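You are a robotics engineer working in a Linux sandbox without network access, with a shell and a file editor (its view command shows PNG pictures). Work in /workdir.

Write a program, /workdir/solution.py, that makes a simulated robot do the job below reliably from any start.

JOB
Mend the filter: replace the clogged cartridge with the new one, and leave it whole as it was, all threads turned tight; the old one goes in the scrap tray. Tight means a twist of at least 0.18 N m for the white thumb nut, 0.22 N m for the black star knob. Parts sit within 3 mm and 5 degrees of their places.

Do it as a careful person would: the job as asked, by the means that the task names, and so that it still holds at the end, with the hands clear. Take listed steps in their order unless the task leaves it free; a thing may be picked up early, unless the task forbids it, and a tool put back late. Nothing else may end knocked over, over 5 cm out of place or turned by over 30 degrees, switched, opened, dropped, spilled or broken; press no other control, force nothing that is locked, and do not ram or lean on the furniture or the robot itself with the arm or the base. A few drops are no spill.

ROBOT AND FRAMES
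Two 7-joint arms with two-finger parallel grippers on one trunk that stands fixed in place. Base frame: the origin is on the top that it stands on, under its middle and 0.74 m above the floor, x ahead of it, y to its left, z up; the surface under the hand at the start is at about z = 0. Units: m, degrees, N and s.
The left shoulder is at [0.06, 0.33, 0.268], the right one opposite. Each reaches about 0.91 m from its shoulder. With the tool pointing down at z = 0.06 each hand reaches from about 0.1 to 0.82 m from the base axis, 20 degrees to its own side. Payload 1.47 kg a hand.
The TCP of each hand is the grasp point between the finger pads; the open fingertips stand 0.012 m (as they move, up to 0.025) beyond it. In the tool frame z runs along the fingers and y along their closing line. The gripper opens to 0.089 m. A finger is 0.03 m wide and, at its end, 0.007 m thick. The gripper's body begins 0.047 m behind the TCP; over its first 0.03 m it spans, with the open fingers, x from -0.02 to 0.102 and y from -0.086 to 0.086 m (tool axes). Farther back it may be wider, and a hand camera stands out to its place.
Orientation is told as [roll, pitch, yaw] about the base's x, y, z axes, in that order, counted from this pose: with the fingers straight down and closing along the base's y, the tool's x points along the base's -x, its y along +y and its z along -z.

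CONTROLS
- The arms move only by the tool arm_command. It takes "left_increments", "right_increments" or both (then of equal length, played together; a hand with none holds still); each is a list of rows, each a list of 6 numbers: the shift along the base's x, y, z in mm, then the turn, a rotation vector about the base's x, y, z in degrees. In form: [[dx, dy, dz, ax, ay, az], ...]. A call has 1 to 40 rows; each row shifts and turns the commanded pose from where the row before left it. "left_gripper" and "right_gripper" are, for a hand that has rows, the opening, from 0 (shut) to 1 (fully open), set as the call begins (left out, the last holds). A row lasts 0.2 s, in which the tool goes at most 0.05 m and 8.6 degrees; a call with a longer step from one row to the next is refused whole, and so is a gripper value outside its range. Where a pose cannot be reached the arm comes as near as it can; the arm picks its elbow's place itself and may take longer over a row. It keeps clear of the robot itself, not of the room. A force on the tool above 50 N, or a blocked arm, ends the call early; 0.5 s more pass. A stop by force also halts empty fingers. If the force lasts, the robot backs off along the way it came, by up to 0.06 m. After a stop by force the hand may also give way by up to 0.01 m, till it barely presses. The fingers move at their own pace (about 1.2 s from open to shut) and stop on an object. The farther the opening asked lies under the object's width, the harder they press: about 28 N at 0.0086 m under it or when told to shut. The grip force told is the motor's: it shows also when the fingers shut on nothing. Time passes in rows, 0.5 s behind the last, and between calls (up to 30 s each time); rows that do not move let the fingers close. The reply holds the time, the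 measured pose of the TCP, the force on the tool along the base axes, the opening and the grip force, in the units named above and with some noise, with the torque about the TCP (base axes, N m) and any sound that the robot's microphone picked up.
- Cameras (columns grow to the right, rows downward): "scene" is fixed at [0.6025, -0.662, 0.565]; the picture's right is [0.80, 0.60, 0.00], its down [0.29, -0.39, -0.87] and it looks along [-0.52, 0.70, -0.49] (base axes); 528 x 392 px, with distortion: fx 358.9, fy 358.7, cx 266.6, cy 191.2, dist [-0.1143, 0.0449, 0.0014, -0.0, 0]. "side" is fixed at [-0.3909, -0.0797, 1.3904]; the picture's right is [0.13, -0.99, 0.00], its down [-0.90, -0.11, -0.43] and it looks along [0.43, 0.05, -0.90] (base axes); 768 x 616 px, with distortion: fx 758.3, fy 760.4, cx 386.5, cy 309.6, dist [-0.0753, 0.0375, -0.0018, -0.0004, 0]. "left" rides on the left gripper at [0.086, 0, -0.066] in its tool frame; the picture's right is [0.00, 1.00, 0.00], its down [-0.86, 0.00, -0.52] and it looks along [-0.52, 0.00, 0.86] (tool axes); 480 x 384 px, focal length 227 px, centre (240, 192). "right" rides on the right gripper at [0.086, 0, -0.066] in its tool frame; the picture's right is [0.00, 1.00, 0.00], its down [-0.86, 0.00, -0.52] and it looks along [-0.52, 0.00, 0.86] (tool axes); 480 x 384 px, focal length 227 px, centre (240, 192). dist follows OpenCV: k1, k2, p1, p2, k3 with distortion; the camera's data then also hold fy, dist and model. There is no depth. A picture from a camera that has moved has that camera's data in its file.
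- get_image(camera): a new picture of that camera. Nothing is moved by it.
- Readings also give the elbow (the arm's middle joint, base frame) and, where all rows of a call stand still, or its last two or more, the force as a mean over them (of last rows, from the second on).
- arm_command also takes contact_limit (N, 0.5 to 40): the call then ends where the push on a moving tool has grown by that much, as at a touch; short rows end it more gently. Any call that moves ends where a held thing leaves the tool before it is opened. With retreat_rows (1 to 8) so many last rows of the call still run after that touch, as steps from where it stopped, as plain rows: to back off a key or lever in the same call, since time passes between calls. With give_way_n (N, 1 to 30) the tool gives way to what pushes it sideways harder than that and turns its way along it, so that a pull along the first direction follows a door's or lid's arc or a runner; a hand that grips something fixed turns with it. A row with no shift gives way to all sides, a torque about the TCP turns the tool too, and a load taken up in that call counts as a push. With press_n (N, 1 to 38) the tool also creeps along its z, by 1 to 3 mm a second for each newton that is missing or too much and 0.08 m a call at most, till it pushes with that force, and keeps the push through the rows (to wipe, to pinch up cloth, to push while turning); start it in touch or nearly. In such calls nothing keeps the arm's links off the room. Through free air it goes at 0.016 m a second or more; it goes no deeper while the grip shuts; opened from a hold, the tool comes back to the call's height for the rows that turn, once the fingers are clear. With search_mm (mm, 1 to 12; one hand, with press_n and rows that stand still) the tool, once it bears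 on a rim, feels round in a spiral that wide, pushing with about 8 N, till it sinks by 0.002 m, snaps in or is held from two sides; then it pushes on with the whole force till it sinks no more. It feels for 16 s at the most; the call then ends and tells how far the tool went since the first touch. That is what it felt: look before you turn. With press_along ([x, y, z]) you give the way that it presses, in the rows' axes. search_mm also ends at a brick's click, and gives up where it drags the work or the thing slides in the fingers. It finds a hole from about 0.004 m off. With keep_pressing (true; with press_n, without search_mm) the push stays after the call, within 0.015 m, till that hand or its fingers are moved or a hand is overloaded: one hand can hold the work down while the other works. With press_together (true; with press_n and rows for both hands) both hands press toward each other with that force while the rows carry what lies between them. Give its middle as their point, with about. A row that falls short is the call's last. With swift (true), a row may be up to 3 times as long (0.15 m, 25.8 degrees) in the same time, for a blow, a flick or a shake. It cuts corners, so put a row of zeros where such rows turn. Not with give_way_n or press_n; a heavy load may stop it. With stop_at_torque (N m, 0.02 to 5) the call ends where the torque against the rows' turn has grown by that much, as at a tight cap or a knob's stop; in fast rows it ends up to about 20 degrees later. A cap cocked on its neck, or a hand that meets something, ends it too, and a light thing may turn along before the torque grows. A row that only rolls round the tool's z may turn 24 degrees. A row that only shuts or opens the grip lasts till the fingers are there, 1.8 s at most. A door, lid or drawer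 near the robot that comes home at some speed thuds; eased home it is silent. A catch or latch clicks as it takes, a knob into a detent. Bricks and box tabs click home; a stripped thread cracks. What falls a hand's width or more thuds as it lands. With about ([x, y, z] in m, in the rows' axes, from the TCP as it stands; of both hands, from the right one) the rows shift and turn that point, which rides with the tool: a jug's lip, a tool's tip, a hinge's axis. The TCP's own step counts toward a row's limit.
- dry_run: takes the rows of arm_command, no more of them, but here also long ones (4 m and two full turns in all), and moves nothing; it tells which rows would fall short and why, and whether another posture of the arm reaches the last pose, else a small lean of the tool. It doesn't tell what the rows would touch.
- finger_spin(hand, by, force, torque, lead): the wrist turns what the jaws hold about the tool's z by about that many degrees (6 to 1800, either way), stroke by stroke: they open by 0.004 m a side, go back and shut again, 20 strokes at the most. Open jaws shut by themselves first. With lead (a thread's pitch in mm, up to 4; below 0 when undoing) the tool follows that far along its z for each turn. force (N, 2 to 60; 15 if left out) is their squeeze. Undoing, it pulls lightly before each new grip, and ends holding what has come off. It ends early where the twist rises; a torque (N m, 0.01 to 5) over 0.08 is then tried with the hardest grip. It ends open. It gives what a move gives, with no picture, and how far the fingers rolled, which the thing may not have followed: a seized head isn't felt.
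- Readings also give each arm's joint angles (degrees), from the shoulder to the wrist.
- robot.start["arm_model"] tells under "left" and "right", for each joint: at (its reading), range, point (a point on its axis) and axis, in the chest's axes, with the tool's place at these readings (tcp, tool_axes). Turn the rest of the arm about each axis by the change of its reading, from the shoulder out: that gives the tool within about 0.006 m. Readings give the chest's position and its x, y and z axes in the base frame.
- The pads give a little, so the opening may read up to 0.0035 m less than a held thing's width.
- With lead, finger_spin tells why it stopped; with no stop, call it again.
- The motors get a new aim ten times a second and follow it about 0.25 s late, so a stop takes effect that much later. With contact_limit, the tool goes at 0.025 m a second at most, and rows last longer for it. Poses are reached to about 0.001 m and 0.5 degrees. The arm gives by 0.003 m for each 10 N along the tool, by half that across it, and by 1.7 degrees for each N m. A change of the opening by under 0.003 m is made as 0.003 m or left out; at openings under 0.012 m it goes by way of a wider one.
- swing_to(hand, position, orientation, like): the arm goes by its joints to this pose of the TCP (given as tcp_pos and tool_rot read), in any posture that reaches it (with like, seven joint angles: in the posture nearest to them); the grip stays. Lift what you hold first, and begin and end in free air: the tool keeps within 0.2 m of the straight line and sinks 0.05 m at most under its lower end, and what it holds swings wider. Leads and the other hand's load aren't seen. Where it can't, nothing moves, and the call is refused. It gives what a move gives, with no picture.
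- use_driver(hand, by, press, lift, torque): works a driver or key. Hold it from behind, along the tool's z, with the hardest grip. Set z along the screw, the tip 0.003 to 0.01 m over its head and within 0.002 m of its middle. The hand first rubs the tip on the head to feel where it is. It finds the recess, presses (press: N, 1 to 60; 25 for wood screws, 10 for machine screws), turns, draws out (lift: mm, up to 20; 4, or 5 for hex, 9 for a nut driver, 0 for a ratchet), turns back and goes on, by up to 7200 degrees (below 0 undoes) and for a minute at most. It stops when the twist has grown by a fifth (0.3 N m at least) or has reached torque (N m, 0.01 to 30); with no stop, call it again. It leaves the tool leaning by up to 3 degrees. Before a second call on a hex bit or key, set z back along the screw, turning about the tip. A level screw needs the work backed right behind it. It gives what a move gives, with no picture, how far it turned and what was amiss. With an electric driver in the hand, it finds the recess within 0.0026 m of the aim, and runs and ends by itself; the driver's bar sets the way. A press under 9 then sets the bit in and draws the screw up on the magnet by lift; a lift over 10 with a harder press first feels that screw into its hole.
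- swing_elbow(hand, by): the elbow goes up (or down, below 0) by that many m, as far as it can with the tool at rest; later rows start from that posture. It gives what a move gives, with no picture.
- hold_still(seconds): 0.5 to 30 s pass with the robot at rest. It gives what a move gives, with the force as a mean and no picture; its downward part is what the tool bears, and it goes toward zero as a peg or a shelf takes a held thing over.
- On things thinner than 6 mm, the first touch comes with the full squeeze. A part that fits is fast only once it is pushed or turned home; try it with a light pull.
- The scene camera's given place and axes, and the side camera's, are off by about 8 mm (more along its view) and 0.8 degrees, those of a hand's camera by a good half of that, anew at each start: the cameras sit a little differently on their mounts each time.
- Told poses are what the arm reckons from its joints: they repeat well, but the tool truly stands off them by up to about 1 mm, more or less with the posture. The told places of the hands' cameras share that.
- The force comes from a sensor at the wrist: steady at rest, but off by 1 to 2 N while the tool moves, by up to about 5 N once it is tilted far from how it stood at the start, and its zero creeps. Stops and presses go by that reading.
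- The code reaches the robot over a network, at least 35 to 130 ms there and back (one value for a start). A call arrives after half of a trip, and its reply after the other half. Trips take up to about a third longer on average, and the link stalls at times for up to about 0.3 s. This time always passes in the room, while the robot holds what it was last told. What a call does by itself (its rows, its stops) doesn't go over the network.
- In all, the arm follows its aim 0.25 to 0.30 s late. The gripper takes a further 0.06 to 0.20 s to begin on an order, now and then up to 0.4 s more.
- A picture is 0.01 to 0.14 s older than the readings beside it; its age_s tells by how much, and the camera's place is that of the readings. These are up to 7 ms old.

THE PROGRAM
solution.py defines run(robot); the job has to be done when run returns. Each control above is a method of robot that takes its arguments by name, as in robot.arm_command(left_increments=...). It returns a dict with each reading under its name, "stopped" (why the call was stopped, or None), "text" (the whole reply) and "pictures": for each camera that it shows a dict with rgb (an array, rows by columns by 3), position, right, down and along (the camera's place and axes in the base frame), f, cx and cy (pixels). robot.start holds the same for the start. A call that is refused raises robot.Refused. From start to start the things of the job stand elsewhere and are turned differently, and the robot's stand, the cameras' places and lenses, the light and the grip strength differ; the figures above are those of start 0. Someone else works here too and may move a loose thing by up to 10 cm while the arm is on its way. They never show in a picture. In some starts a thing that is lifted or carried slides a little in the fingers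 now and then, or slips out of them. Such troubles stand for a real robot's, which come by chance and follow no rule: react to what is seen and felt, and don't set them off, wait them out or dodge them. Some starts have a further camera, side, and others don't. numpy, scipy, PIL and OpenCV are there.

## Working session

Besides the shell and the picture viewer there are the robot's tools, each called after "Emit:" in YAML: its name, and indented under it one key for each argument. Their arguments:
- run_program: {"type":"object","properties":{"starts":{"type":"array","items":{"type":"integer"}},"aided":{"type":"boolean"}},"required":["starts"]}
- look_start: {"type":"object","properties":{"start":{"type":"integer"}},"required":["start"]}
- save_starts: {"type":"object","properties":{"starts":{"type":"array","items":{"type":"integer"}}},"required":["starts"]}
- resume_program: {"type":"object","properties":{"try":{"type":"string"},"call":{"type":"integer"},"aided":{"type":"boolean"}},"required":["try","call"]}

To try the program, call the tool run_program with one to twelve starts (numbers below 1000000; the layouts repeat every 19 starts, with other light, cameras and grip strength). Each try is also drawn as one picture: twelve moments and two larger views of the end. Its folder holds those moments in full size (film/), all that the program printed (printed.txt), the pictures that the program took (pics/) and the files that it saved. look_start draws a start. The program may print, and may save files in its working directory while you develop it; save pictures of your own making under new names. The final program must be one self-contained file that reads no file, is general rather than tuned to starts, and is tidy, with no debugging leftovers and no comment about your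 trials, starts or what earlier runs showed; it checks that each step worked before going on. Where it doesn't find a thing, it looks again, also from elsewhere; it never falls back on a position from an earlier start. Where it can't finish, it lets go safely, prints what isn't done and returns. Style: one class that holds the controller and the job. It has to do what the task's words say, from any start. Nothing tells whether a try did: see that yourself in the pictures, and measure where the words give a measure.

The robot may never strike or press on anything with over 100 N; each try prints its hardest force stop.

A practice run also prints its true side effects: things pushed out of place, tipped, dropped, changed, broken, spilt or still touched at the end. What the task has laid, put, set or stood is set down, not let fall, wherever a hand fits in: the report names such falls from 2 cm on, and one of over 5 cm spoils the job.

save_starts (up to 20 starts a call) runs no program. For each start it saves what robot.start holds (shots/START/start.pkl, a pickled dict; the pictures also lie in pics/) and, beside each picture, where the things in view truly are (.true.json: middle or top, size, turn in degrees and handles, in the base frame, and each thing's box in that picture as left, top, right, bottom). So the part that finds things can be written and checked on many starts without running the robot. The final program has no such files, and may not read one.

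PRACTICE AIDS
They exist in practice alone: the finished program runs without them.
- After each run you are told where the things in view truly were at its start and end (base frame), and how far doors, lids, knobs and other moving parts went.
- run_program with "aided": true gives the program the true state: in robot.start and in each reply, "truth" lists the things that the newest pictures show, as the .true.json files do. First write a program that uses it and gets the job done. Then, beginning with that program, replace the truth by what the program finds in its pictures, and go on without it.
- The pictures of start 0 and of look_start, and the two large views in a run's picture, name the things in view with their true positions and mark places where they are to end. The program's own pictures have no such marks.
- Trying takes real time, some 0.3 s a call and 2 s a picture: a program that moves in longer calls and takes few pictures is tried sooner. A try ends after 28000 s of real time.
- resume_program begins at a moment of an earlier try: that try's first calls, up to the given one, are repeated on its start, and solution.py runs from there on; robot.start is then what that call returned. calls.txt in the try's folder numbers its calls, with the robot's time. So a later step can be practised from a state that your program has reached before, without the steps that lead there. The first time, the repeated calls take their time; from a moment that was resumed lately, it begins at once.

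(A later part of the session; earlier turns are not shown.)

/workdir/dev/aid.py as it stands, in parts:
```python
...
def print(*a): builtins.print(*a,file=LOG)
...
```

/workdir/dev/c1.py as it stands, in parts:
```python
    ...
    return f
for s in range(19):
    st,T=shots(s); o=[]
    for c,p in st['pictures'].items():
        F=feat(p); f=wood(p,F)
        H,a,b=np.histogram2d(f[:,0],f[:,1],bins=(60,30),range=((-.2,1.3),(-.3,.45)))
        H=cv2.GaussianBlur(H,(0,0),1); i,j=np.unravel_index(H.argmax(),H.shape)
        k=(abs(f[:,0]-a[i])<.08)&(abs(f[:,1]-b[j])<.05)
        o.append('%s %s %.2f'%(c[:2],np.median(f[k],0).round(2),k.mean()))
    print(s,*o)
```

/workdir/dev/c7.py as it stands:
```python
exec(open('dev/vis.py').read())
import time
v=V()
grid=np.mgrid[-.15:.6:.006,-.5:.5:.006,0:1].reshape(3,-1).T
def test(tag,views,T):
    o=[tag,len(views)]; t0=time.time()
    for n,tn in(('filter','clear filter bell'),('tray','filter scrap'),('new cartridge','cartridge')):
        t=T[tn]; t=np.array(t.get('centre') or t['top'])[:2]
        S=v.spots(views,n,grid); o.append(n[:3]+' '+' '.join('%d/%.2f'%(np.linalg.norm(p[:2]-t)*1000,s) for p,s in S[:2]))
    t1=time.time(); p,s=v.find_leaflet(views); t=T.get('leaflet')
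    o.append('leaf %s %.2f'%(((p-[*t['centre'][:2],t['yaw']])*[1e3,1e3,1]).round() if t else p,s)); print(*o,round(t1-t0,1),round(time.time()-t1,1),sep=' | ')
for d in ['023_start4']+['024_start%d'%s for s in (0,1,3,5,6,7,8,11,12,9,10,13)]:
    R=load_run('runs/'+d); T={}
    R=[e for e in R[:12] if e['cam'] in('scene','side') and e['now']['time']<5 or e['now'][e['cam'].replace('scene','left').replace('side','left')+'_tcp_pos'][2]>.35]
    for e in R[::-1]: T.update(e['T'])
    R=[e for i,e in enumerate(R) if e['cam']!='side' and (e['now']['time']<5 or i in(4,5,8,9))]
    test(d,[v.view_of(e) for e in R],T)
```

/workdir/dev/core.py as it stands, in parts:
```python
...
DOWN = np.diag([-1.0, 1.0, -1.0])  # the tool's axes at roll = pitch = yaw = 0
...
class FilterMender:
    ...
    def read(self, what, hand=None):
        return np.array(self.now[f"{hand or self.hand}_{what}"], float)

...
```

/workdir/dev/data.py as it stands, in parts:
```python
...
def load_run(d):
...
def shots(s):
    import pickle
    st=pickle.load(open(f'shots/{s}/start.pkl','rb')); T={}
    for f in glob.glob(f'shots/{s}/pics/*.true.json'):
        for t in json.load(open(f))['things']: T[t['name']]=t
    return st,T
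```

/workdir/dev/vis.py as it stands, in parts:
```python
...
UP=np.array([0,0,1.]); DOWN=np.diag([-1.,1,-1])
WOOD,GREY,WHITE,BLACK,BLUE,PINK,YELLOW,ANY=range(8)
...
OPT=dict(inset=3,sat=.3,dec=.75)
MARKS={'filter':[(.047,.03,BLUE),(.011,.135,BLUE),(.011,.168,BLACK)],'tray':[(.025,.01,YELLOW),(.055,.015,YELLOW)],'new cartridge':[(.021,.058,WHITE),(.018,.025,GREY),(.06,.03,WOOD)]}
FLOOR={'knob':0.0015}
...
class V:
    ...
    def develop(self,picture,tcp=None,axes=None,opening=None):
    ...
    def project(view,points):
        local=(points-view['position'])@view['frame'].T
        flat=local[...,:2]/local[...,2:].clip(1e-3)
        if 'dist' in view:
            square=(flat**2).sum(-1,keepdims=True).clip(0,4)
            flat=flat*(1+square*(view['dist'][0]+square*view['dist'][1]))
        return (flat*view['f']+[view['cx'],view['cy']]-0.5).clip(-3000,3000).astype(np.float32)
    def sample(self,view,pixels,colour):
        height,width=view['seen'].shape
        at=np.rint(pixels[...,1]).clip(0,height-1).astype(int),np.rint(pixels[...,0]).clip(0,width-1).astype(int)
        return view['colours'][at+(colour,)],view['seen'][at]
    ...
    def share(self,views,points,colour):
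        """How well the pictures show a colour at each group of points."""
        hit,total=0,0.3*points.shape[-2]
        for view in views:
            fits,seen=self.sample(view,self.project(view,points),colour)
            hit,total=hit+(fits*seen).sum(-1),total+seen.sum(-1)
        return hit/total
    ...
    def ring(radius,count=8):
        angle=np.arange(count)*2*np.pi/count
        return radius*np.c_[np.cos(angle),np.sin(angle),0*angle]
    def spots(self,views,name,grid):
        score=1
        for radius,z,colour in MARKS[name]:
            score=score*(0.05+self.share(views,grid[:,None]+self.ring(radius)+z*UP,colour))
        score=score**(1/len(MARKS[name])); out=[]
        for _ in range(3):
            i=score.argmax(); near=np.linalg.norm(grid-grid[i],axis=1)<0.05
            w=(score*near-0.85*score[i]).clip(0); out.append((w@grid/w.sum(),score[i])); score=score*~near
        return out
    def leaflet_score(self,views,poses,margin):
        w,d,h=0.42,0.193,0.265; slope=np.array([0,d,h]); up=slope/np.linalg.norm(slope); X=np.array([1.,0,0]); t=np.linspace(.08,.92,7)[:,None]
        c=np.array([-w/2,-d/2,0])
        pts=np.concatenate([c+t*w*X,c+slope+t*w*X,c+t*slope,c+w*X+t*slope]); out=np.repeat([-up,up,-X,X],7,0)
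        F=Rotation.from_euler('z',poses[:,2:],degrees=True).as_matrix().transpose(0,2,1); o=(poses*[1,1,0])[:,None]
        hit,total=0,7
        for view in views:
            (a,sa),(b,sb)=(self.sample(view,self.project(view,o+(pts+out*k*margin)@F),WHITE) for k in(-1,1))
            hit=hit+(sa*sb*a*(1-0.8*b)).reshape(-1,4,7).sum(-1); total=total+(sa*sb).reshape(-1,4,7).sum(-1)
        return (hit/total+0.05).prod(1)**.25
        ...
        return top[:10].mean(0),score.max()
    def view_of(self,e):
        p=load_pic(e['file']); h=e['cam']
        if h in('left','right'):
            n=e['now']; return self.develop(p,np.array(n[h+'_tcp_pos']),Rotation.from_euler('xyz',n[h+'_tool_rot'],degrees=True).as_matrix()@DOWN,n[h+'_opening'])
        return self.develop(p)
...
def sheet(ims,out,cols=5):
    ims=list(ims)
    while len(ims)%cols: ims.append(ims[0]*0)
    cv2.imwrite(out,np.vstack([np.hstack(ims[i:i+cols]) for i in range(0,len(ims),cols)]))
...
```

View /workdir/v/a.png

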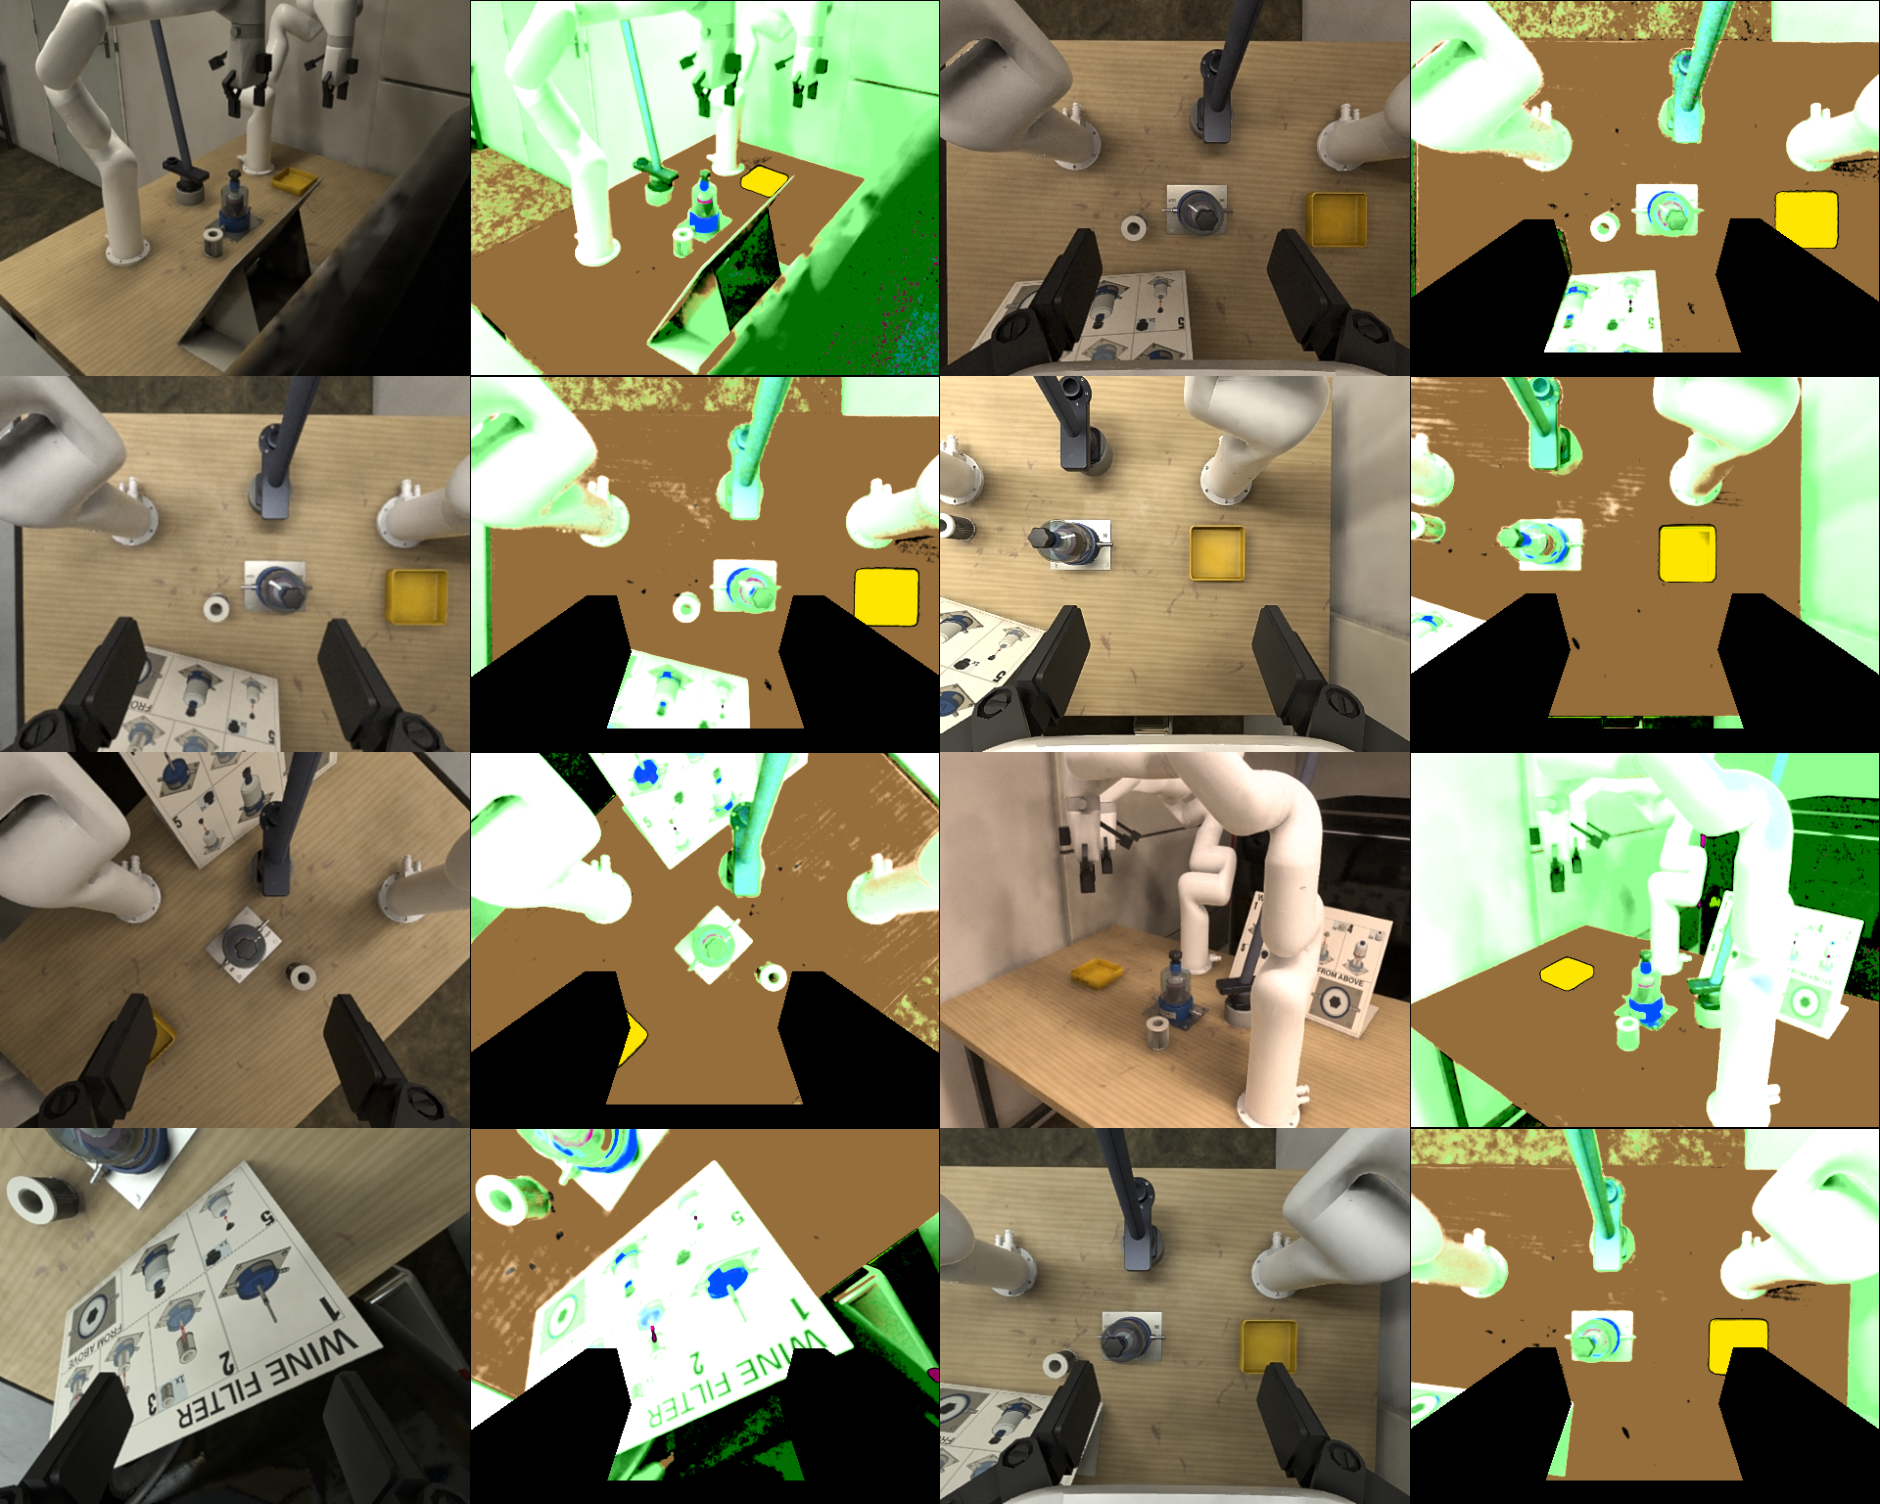

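```bash
cd /workdir && python3 - <<'E'
s=open('dev/vis.py').read()
a=s.index("    def leaflet_score("); b=s.index("    def view_of(")
s=s[:a]+'''    def contrast(self,view,inner,outer):
        step=np.linalg.norm(np.subtract(*(cv2.remap(view['shades'],p,None,cv2.INTER_LINEAR) for p in(inner,outer))),axis=-1)
        return step/(step+0.3)
    def leaflet_score(self,views,poses,margin):
        width,depth,height=0.42,0.193,0.265
        across,slope=np.array([width,0,0]),np.array([0,depth,height])
        F=Rotation.from_euler('z',poses[:,2:],degrees=True).as_matrix().transpose(0,2,1); o=(poses*[1,1,0]+height/2*UP)[:,None]
        def board(u,v,grow): return o+(np.outer(u,across)*(.5+grow/width)+np.outer(v,slope)*(.5+grow/np.linalg.norm(slope)))@F
        t,one=np.linspace(-.8,.8,6),np.ones(6); u,v=np.r_[t,t,one,-one],np.r_[one,-one,t,t]
        inside,outside=board(u,v,-margin),board(u,v,margin); hit,total=0,4
        for view in views:
            a,b=self.project(view,inside),self.project(view,outside)
            (white,sa),(wood,sb)=self.sample(view,a,WHITE),self.sample(view,b,WOOD)
            hit=hit+(sa*sb*white*np.maximum(wood,self.contrast(view,a,b))).reshape(-1,4,6).sum(-1); total=total+(sa*sb).reshape(-1,4,6).sum(-1)
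        return (hit/total+0.05).prod(1)**.25*(1-self.share(views,board(u,v,-.04),WOOD))**3
    def find_leaflet(self,views):
        poses=np.mgrid[-.35:.72:.04,-.56:.57:.04,-180:180:10].reshape(3,-1).T
        for margin in (.035,.022,.014,.01,.008):
            score=self.leaflet_score(views,poses,margin); top=poses[np.argsort(-score)[:60]]
            poses=(top[:,None]+np.mgrid[-1:2,-1:2,-1:2].reshape(3,-1).T*[.45,.45,100]*margin).reshape(-1,3)
        return top[0],score.max()
'''+s[b:]
s=s.replace("score=score*(0.05+self.share(views,grid[:,None]+self.ring(radius)+z*UP,colour))","score=score*(0.05+self.share(views,grid[:,None]+self.ring(radius)+z*UP,colour))")
s=s.replace("(.055,.015,YELLOW)]","(.055,.015,YELLOW),(.1,.015,WOOD)]").replace("(.06,.03,WOOD)","(.05,.05,WOOD),(.06,.01,WOOD)")
open('dev/vis.py','w').write(s)
s=open('dev/c7.py').read()
s=s.replace("i in(4,5,8,9)","i in(8,10,11)").replace("e['cam']!='side' and (e['now']['time']<5 or i in(8,10,11))","e['cam']!='side' and (e['now']['time']<5 or i in(len(R)-4,len(R)-2,len(R)-1))")
s+='''
for s in range(19):
    st,T=shots(s); W=[]
    for c,p in st['pictures'].items():
        if c=='side': continue
        W.append(v.develop(p,*((np.array(st[c+'_tcp_pos']),Rotation.from_euler('xyz',st[c+'_tool_rot'],degrees=True).as_matrix()@DOWN,0.0888) if c in('left','right') else ())))
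    test(s,W,T)
'''
open('dev/c7.py','w').write(s)
E
python3 dev/c7.py
```

```text
023_start4 | 7 | fil 4/0.54 222/0.33 | tra 2/0.97 46/0.75 | new 5/0.94 279/0.72 | leaf [ -0.2048  -0.0459 119.1   ] 0.40 | 2.1 | 2.5
024_start0 | 6 | fil 6/0.56 393/0.30 | tra 4/0.95 52/0.75 | new 5/0.86 386/0.76 | leaf [  98. -191.   44.] 0.34 | 0.9 | 2.5
024_start1 | 6 | fil 52/0.38 2/0.37 | tra 8/0.91 53/0.69 | new 2/0.88 500/0.77 | leaf [-660.  636.  -64.] 0.32 | 1.2 | 2.3
024_start3 | 6 | fil 12/0.40 259/0.30 | tra 11/0.95 60/0.72 | new 7/0.80 613/0.76 | leaf [-670.  846.  162.] 0.29 | 0.9 | 2.2
024_start5 | 6 | fil 2/0.61 266/0.29 | tra 5/0.89 52/0.76 | new 7/0.91 574/0.75 | leaf [ 2. -7.  0.] 0.43 | 0.9 | 2.1
024_start6 | 6 | fil 11/0.48 268/0.26 | tra 7/0.84 48/0.62 | new 7/0.90 521/0.76 | leaf [-9.  1. -3.] 0.33 | 0.9 | 1.8
024_start7 | 6 | fil 4/0.56 253/0.31 | tra 9/0.95 49/0.74 | new 3/0.90 341/0.73 | leaf [  77. -206.   43.] 0.34 | 0.9 | 3.0
024_start8 | 6 | fil 1/0.52 256/0.28 | tra 2/0.94 57/0.75 | new 5/0.91 268/0.74 | leaf [ -9. -27.   7.] 0.27 | 1.0 | 3.2
024_start11 | 6 | fil 5/0.60 247/0.34 | tra 6/0.94 59/0.71 | new 7/0.85 243/0.76 | leaf [ 30. -28.  -8.] 0.39 | 1.3 | 3.3
024_start12 | 6 | fil 5/0.45 355/0.38 | tra 8/0.96 47/0.75 | new 2/0.94 519/0.77 | leaf [-13.  -3.  -6.] 0.41 | 1.0 | 3.5
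024_start9 | 7 | fil 5/0.81 467/0.48 | tra 16/0.79 53/0.65 | new 9/0.86 497/0.84 | leaf [-13.  -5.  -0.] 0.61 | 1.2 | 4.1
024_start10 | 5 | fil 12/0.64 89/0.44 | tra 57/0.64 47/0.57 | new 5/0.90 483/0.74 | leaf [ 3. -2.  1.] 0.65 | 0.8 | 2.0
024_start13 | 7 | fil 1/0.79 84/0.44 | tra 40/0.67 63/0.63 | new 1/0.96 259/0.74 | leaf [ -5. -13.   9.] 0.46 | 1.4 | 4.0
0 | 3 | fil 6/0.63 385/0.37 | tra 8/0.89 52/0.74 | new 273/0.71 33/0.67 | leaf [-636.  570.  -55.] 0.32 | 0.5 | 2.7
1 | 3 | fil 55/0.50 239/0.35 | tra 20/0.81 64/0.68 | new 8/0.79 222/0.66 | leaf [-693.  678.  163.] 0.29 | 0.5 | 1.2
2 | 3 | fil 4/0.66 62/0.43 | tra 11/0.75 44/0.67 | new 0/0.87 418/0.66 | leaf [ 1. -4. -0.] 0.45 | 0.5 | 0.9
3 | 3 | fil 28/0.53 72/0.41 | tra 17/0.85 65/0.72 | new 21/0.73 386/0.63 | leaf [-660.  834.  164.] 0.30 | 0.5 | 1.6
4 | 3 | fil 18/0.71 258/0.34 | tra 3/0.91 49/0.77 | new 13/0.78 146/0.64 | leaf [ -0.1998  -0.0319 128.9   ] 0.34 | 0.5 | 0.9
5 | 3 | fil 4/0.70 166/0.32 | tra 22/0.83 28/0.68 | new 4/0.84 396/0.66 | leaf [ 25. -12. 148.] 0.42 | 0.5 | 1.5
6 | 3 | fil 19/0.66 54/0.42 | tra 6/0.63 71/0.58 | new 10/0.86 112/0.69 | leaf [-12.   2.  -3.] 0.34 | 0.4 | 0.9
7 | 3 | fil 7/0.59 315/0.33 | tra 16/0.88 52/0.71 | new 9/0.80 273/0.68 | leaf [  81. -198.   44.] 0.28 | 0.5 | 1.5
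8 | 3 | fil 2/0.72 73/0.27 | tra 4/0.89 54/0.72 | new 3/0.87 314/0.69 | leaf [-702.  701.  -51.] 0.34 | 0.5 | 0.9
9 | 3 | fil 6/0.77 467/0.42 | tra 16/0.68 53/0.56 | new 10/0.83 239/0.65 | leaf [-13.  -6.  -1.] 0.51 | 0.5 | 1.5
10 | 3 | fil 11/0.55 89/0.39 | tra 56/0.58 95/0.46 | new 8/0.84 200/0.63 | leaf [4. 1. 1.] 0.53 | 0.4 | 0.8
11 | 3 | fil 12/0.64 57/0.41 | tra 15/0.86 79/0.70 | new 4/0.80 252/0.68 | leaf [-6. -1. -1.] 0.34 | 0.4 | 1.3
12 | 3 | fil 9/0.58 71/0.43 | tra 11/0.89 37/0.71 | new 4/0.90 134/0.73 | leaf [-9. -5. -8.] 0.40 | 0.4 | 0.9
13 | 3 | fil 1/0.71 85/0.40 | tra 40/0.58 63/0.54 | new 4/0.88 377/0.71 | leaf [-19.   8.  -6.] 0.37 | 0.5 | 1.4
14 | 3 | fil 10/0.58 342/0.33 | tra 16/0.79 70/0.73 | new 17/0.74 301/0.67 | leaf [-3.  1. -1.] 0.38 | 0.5 | 0.9
15 | 3 | fil 2/0.57 68/0.46 | tra 8/0.89 43/0.69 | new 3/0.90 148/0.73 | leaf [-9.  8. -5.] 0.40 | 0.5 | 1.4
16 | 3 | fil 29/0.52 197/0.32 | tra 78/0.61 82/0.54 | new 10/0.78 323/0.63 | leaf [-2. -5. -0.] 0.42 | 0.4 | 0.9
17 | 3 | fil 3/0.74 68/0.66 | tra 9/0.84 46/0.69 | new 23/0.71 307/0.70 | leaf [-26.   3.   0.] 0.38 | 0.5 | 1.4
18 | 3 | fil 7/0.56 354/0.35 | tra 4/0.88 44/0.72 | new 17/0.78 209/0.63 | leaf [-722.  779.  158.] 0.31 | 0.4 | 0.9
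```

```bash
cd /workdir && cat > dev/c9.py <<'E'
exec(open('dev/vis.py').read())
v=V(); ims=[]
for d in ['024_start%d'%s for s in (0,1,3,7)]:
    R=load_run('runs/'+d); T={}
    R=[e for e in R[:12] if e['cam'] in('scene','side') and e['now']['time']<5 or e['now'][e['cam'].replace('scene','left').replace('side','left')+'_tcp_pos'][2]>.35]
    for e in R[::-1]: T.update(e['T'])
    R=[e for i,e in enumerate(R) if e['cam']!='side' and (e['now']['time']<5 or i in(len(R)-4,len(R)-2,len(R)-1))]
    W=[v.view_of(e) for e in R]; t=T['leaflet']; p=np.array([*t['centre'][:2],t['yaw']])
    print(d,p,[v.leaflet_score(W,p[None],m).round(2) for m in (.035,.02,.01)])
    Q=np.array([[-.21,-.0965,0],[.21,-.0965,0],[.21,.0965,.265],[-.21,.0965,.265]])@Rotation.from_euler('z',p[2],degrees=True).as_matrix().T+[*p[:2],0]
    for w in W:
        im=w['rgb'][...,::-1].copy(); cv2.polylines(im,[v.project(w,Q).astype(np.int32)],True,(0,0,255),1); ims.append(cv2.resize(im,(315,252),interpolation=cv2.INTER_AREA))
sheet(ims,'v/a.png',6)
E
python3 dev/c9.py
```

```text
024_start0 [  0.468  -0.165 -90.   ] [array([0.45]), array([0.3]), array([0.23])]
024_start1 [  0.481  -0.262 -86.   ] [array([0.29]), array([0.21]), array([0.2])]
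024_start3 [   0.462   -0.34  -108.   ] [array([0.3]), array([0.26]), array([0.23])]
024_start7 [  0.481  -0.198 -96.   ] [array([0.54]), array([0.32]), array([0.29])]
```

View /workdir/v/a.png

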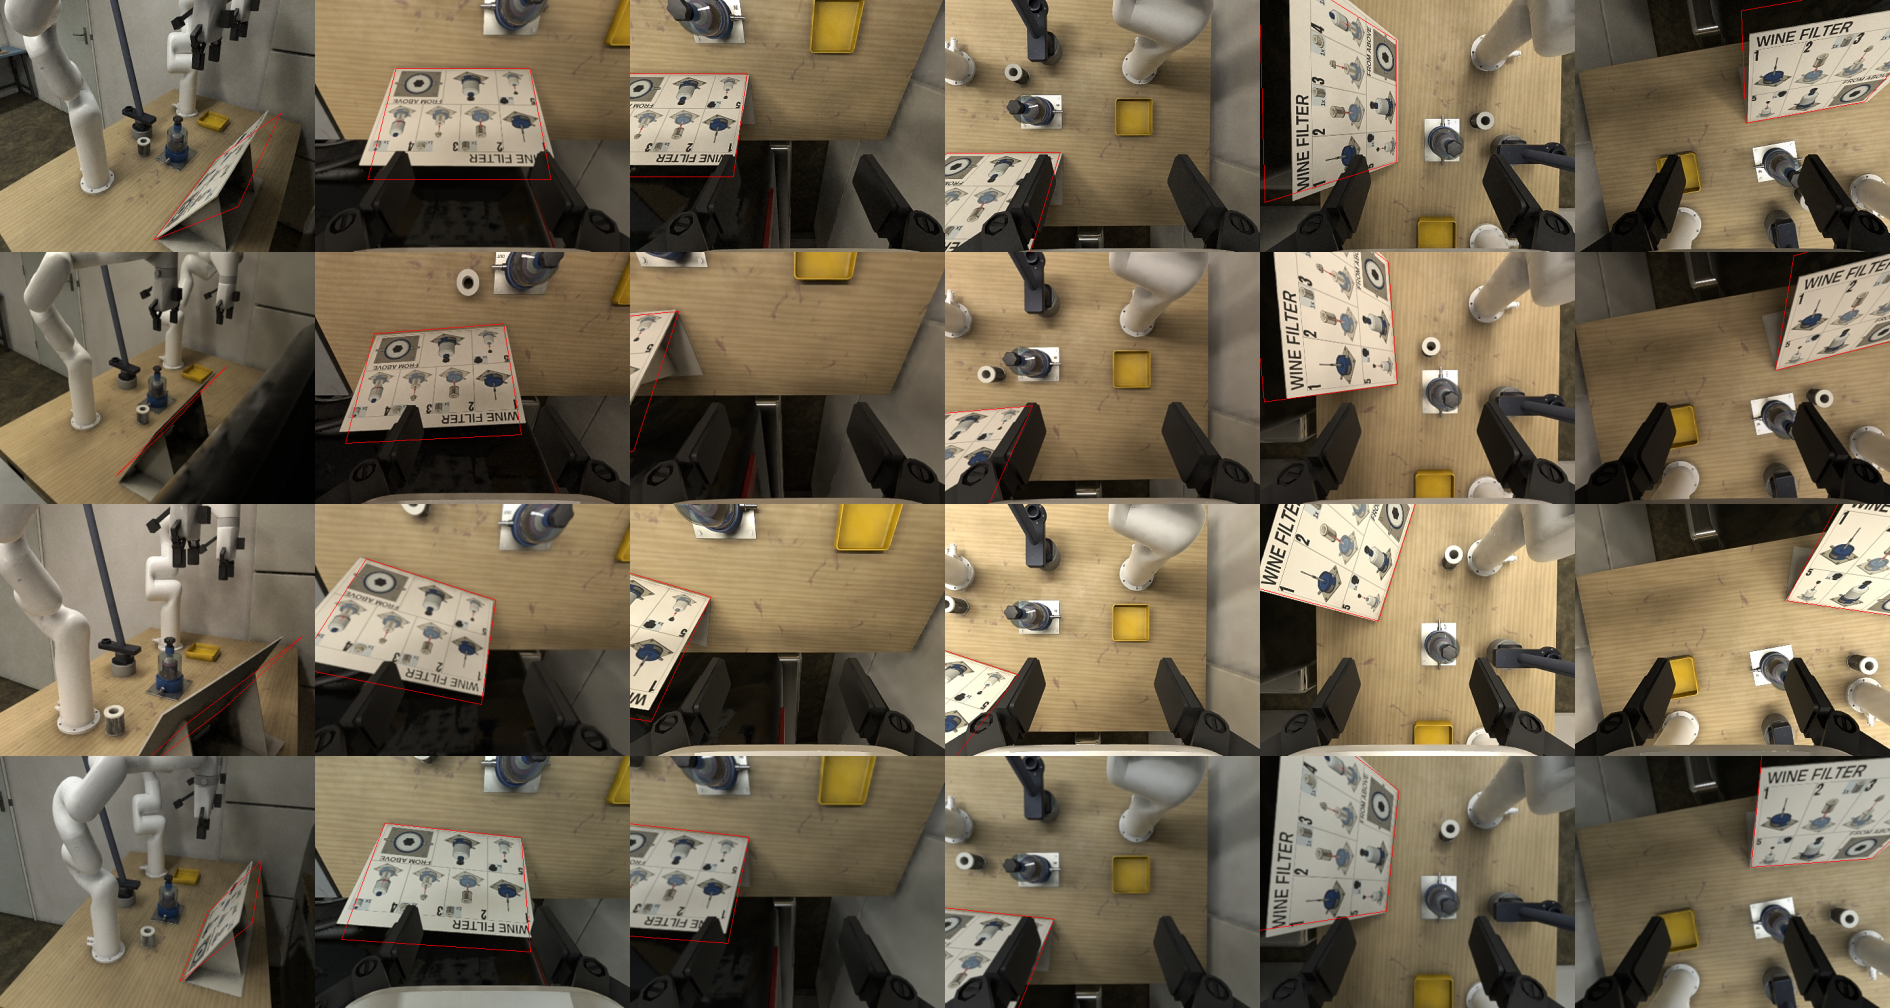

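```bash
cd /workdir && python3 - <<'E'
s=open('dev/vis.py').read()
s=s.replace("width,depth,height=0.42,0.193,0.265","width,depth,height=LEAF")
s=s.replace("FLOOR={","LEAF=[.42,.153,.265]\nFLOOR={")
open('dev/vis.py','w').write(s)
E
cat > dev/c9.py <<'E'
exec(open('dev/vis.py').read())
v=V(); D=[]
for d in ['024_start%d'%s for s in (0,1,3,5,6,7,8,9,11,12,13)]:
    R=load_run('runs/'+d); T={}
    R=[e for e in R[:12] if e['cam'] in('left','right') and e['now'][e['cam']+'_tcp_pos'][2]>.35]
    for e in R[::-1]: T.update(e['T'])
    t=T['leaflet']; D.append(([v.view_of(e) for e in R],np.array([*t['centre'][:2],t['yaw']])))
for depth in (.14,.147,.153,.16,.167):
    LEAF[1]=depth; o=[]
    for front in(-.1025,-.0965,-.09):
        c=front+depth/2
        o.append(np.mean([v.leaflet_score(W,(p+[-np.sin(np.radians(p[2]))*c,np.cos(np.radians(p[2]))*c,0])[None],.005) for W,p in D]))
    print(depth,np.round(o,3))
E
python3 dev/c9.py; sed -i "s/(p-\[\*t\['centre'\]\[:2\],t\['yaw'\]\])/(p-[*t['centre'][:2],t['yaw']]-[np.sin(np.radians(t['yaw']))*.02,-np.cos(np.radians(t['yaw']))*.02,0])/" dev/c7.py; python3 dev/c7.py | cut -d'|' -f1,2,6
```

```text
0.14 [0.413 0.531 0.483]
0.147 [0.451 0.548 0.478]
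0.153 [0.47  0.535 0.409]
0.16 [0.46  0.446 0.308]
0.167 [0.387 0.324 0.27 ]
023_start4 | 7 | leaf [ -0.2025  -0.04   126.9   ] 0.47 
024_start0 | 6 | leaf [-2. -3. -0.] 0.72 
024_start1 | 6 | leaf [-647.  649.  154.] 0.32 
024_start3 | 6 | leaf [ 1. -3.  0.] 0.51 
024_start5 | 6 | leaf [-1.  1. -1.] 0.72 
024_start6 | 6 | leaf [-6.  2. -0.] 0.63 
024_start7 | 6 | leaf [ 7. -0.  0.] 0.68 
024_start8 | 6 | leaf [-6. -4.  1.] 0.50 
024_start11 | 6 | leaf [-2. -1. -1.] 0.64 
024_start12 | 6 | leaf [-5. -5. -0.] 0.60 
024_start9 | 7 | leaf [-9.  3.  1.] 0.74 
024_start10 | 5 | leaf [11.  1. -1.] 0.70 
024_start13 | 7 | leaf [-3.  3.  1.] 0.80 
0 | 3 | leaf [ 2.  0. -0.] 0.67 
1 | 3 | leaf [-647.  647.  153.] 0.33 
2 | 3 | leaf [ 6. -7. -0.] 0.63 
3 | 3 | leaf [-639.  818.  168.] 0.31 
4 | 3 | leaf [ -0.2093  -0.0405 129.6   ] 0.43 
5 | 3 | leaf [ 3.  3. -1.] 0.64 
6 | 3 | leaf [-8.  2. -0.] 0.65 
7 | 3 | leaf [ 7. -3.  0.] 0.64 
8 | 3 | leaf [-692.  712.  -53.] 0.31 
9 | 3 | leaf [-9.  3.  1.] 0.64 
10 | 3 | leaf [ 9.  2. -0.] 0.61 
11 | 3 | leaf [-0.  5. -2.] 0.55 
12 | 3 | leaf [ -1. -10.  -1.] 0.61 
13 | 3 | leaf [-3.  3.  1.] 0.68 
14 | 3 | leaf [ -2. -10.   0.] 0.56 
15 | 3 | leaf [3. 3. 0.] 0.71 
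16 | 3 | leaf [ 6. -5.  1.] 0.53 
17 | 3 | leaf [-5. -6.  0.] 0.61 
18 | 3 | leaf [-686.  767.  159.] 0.33 
```

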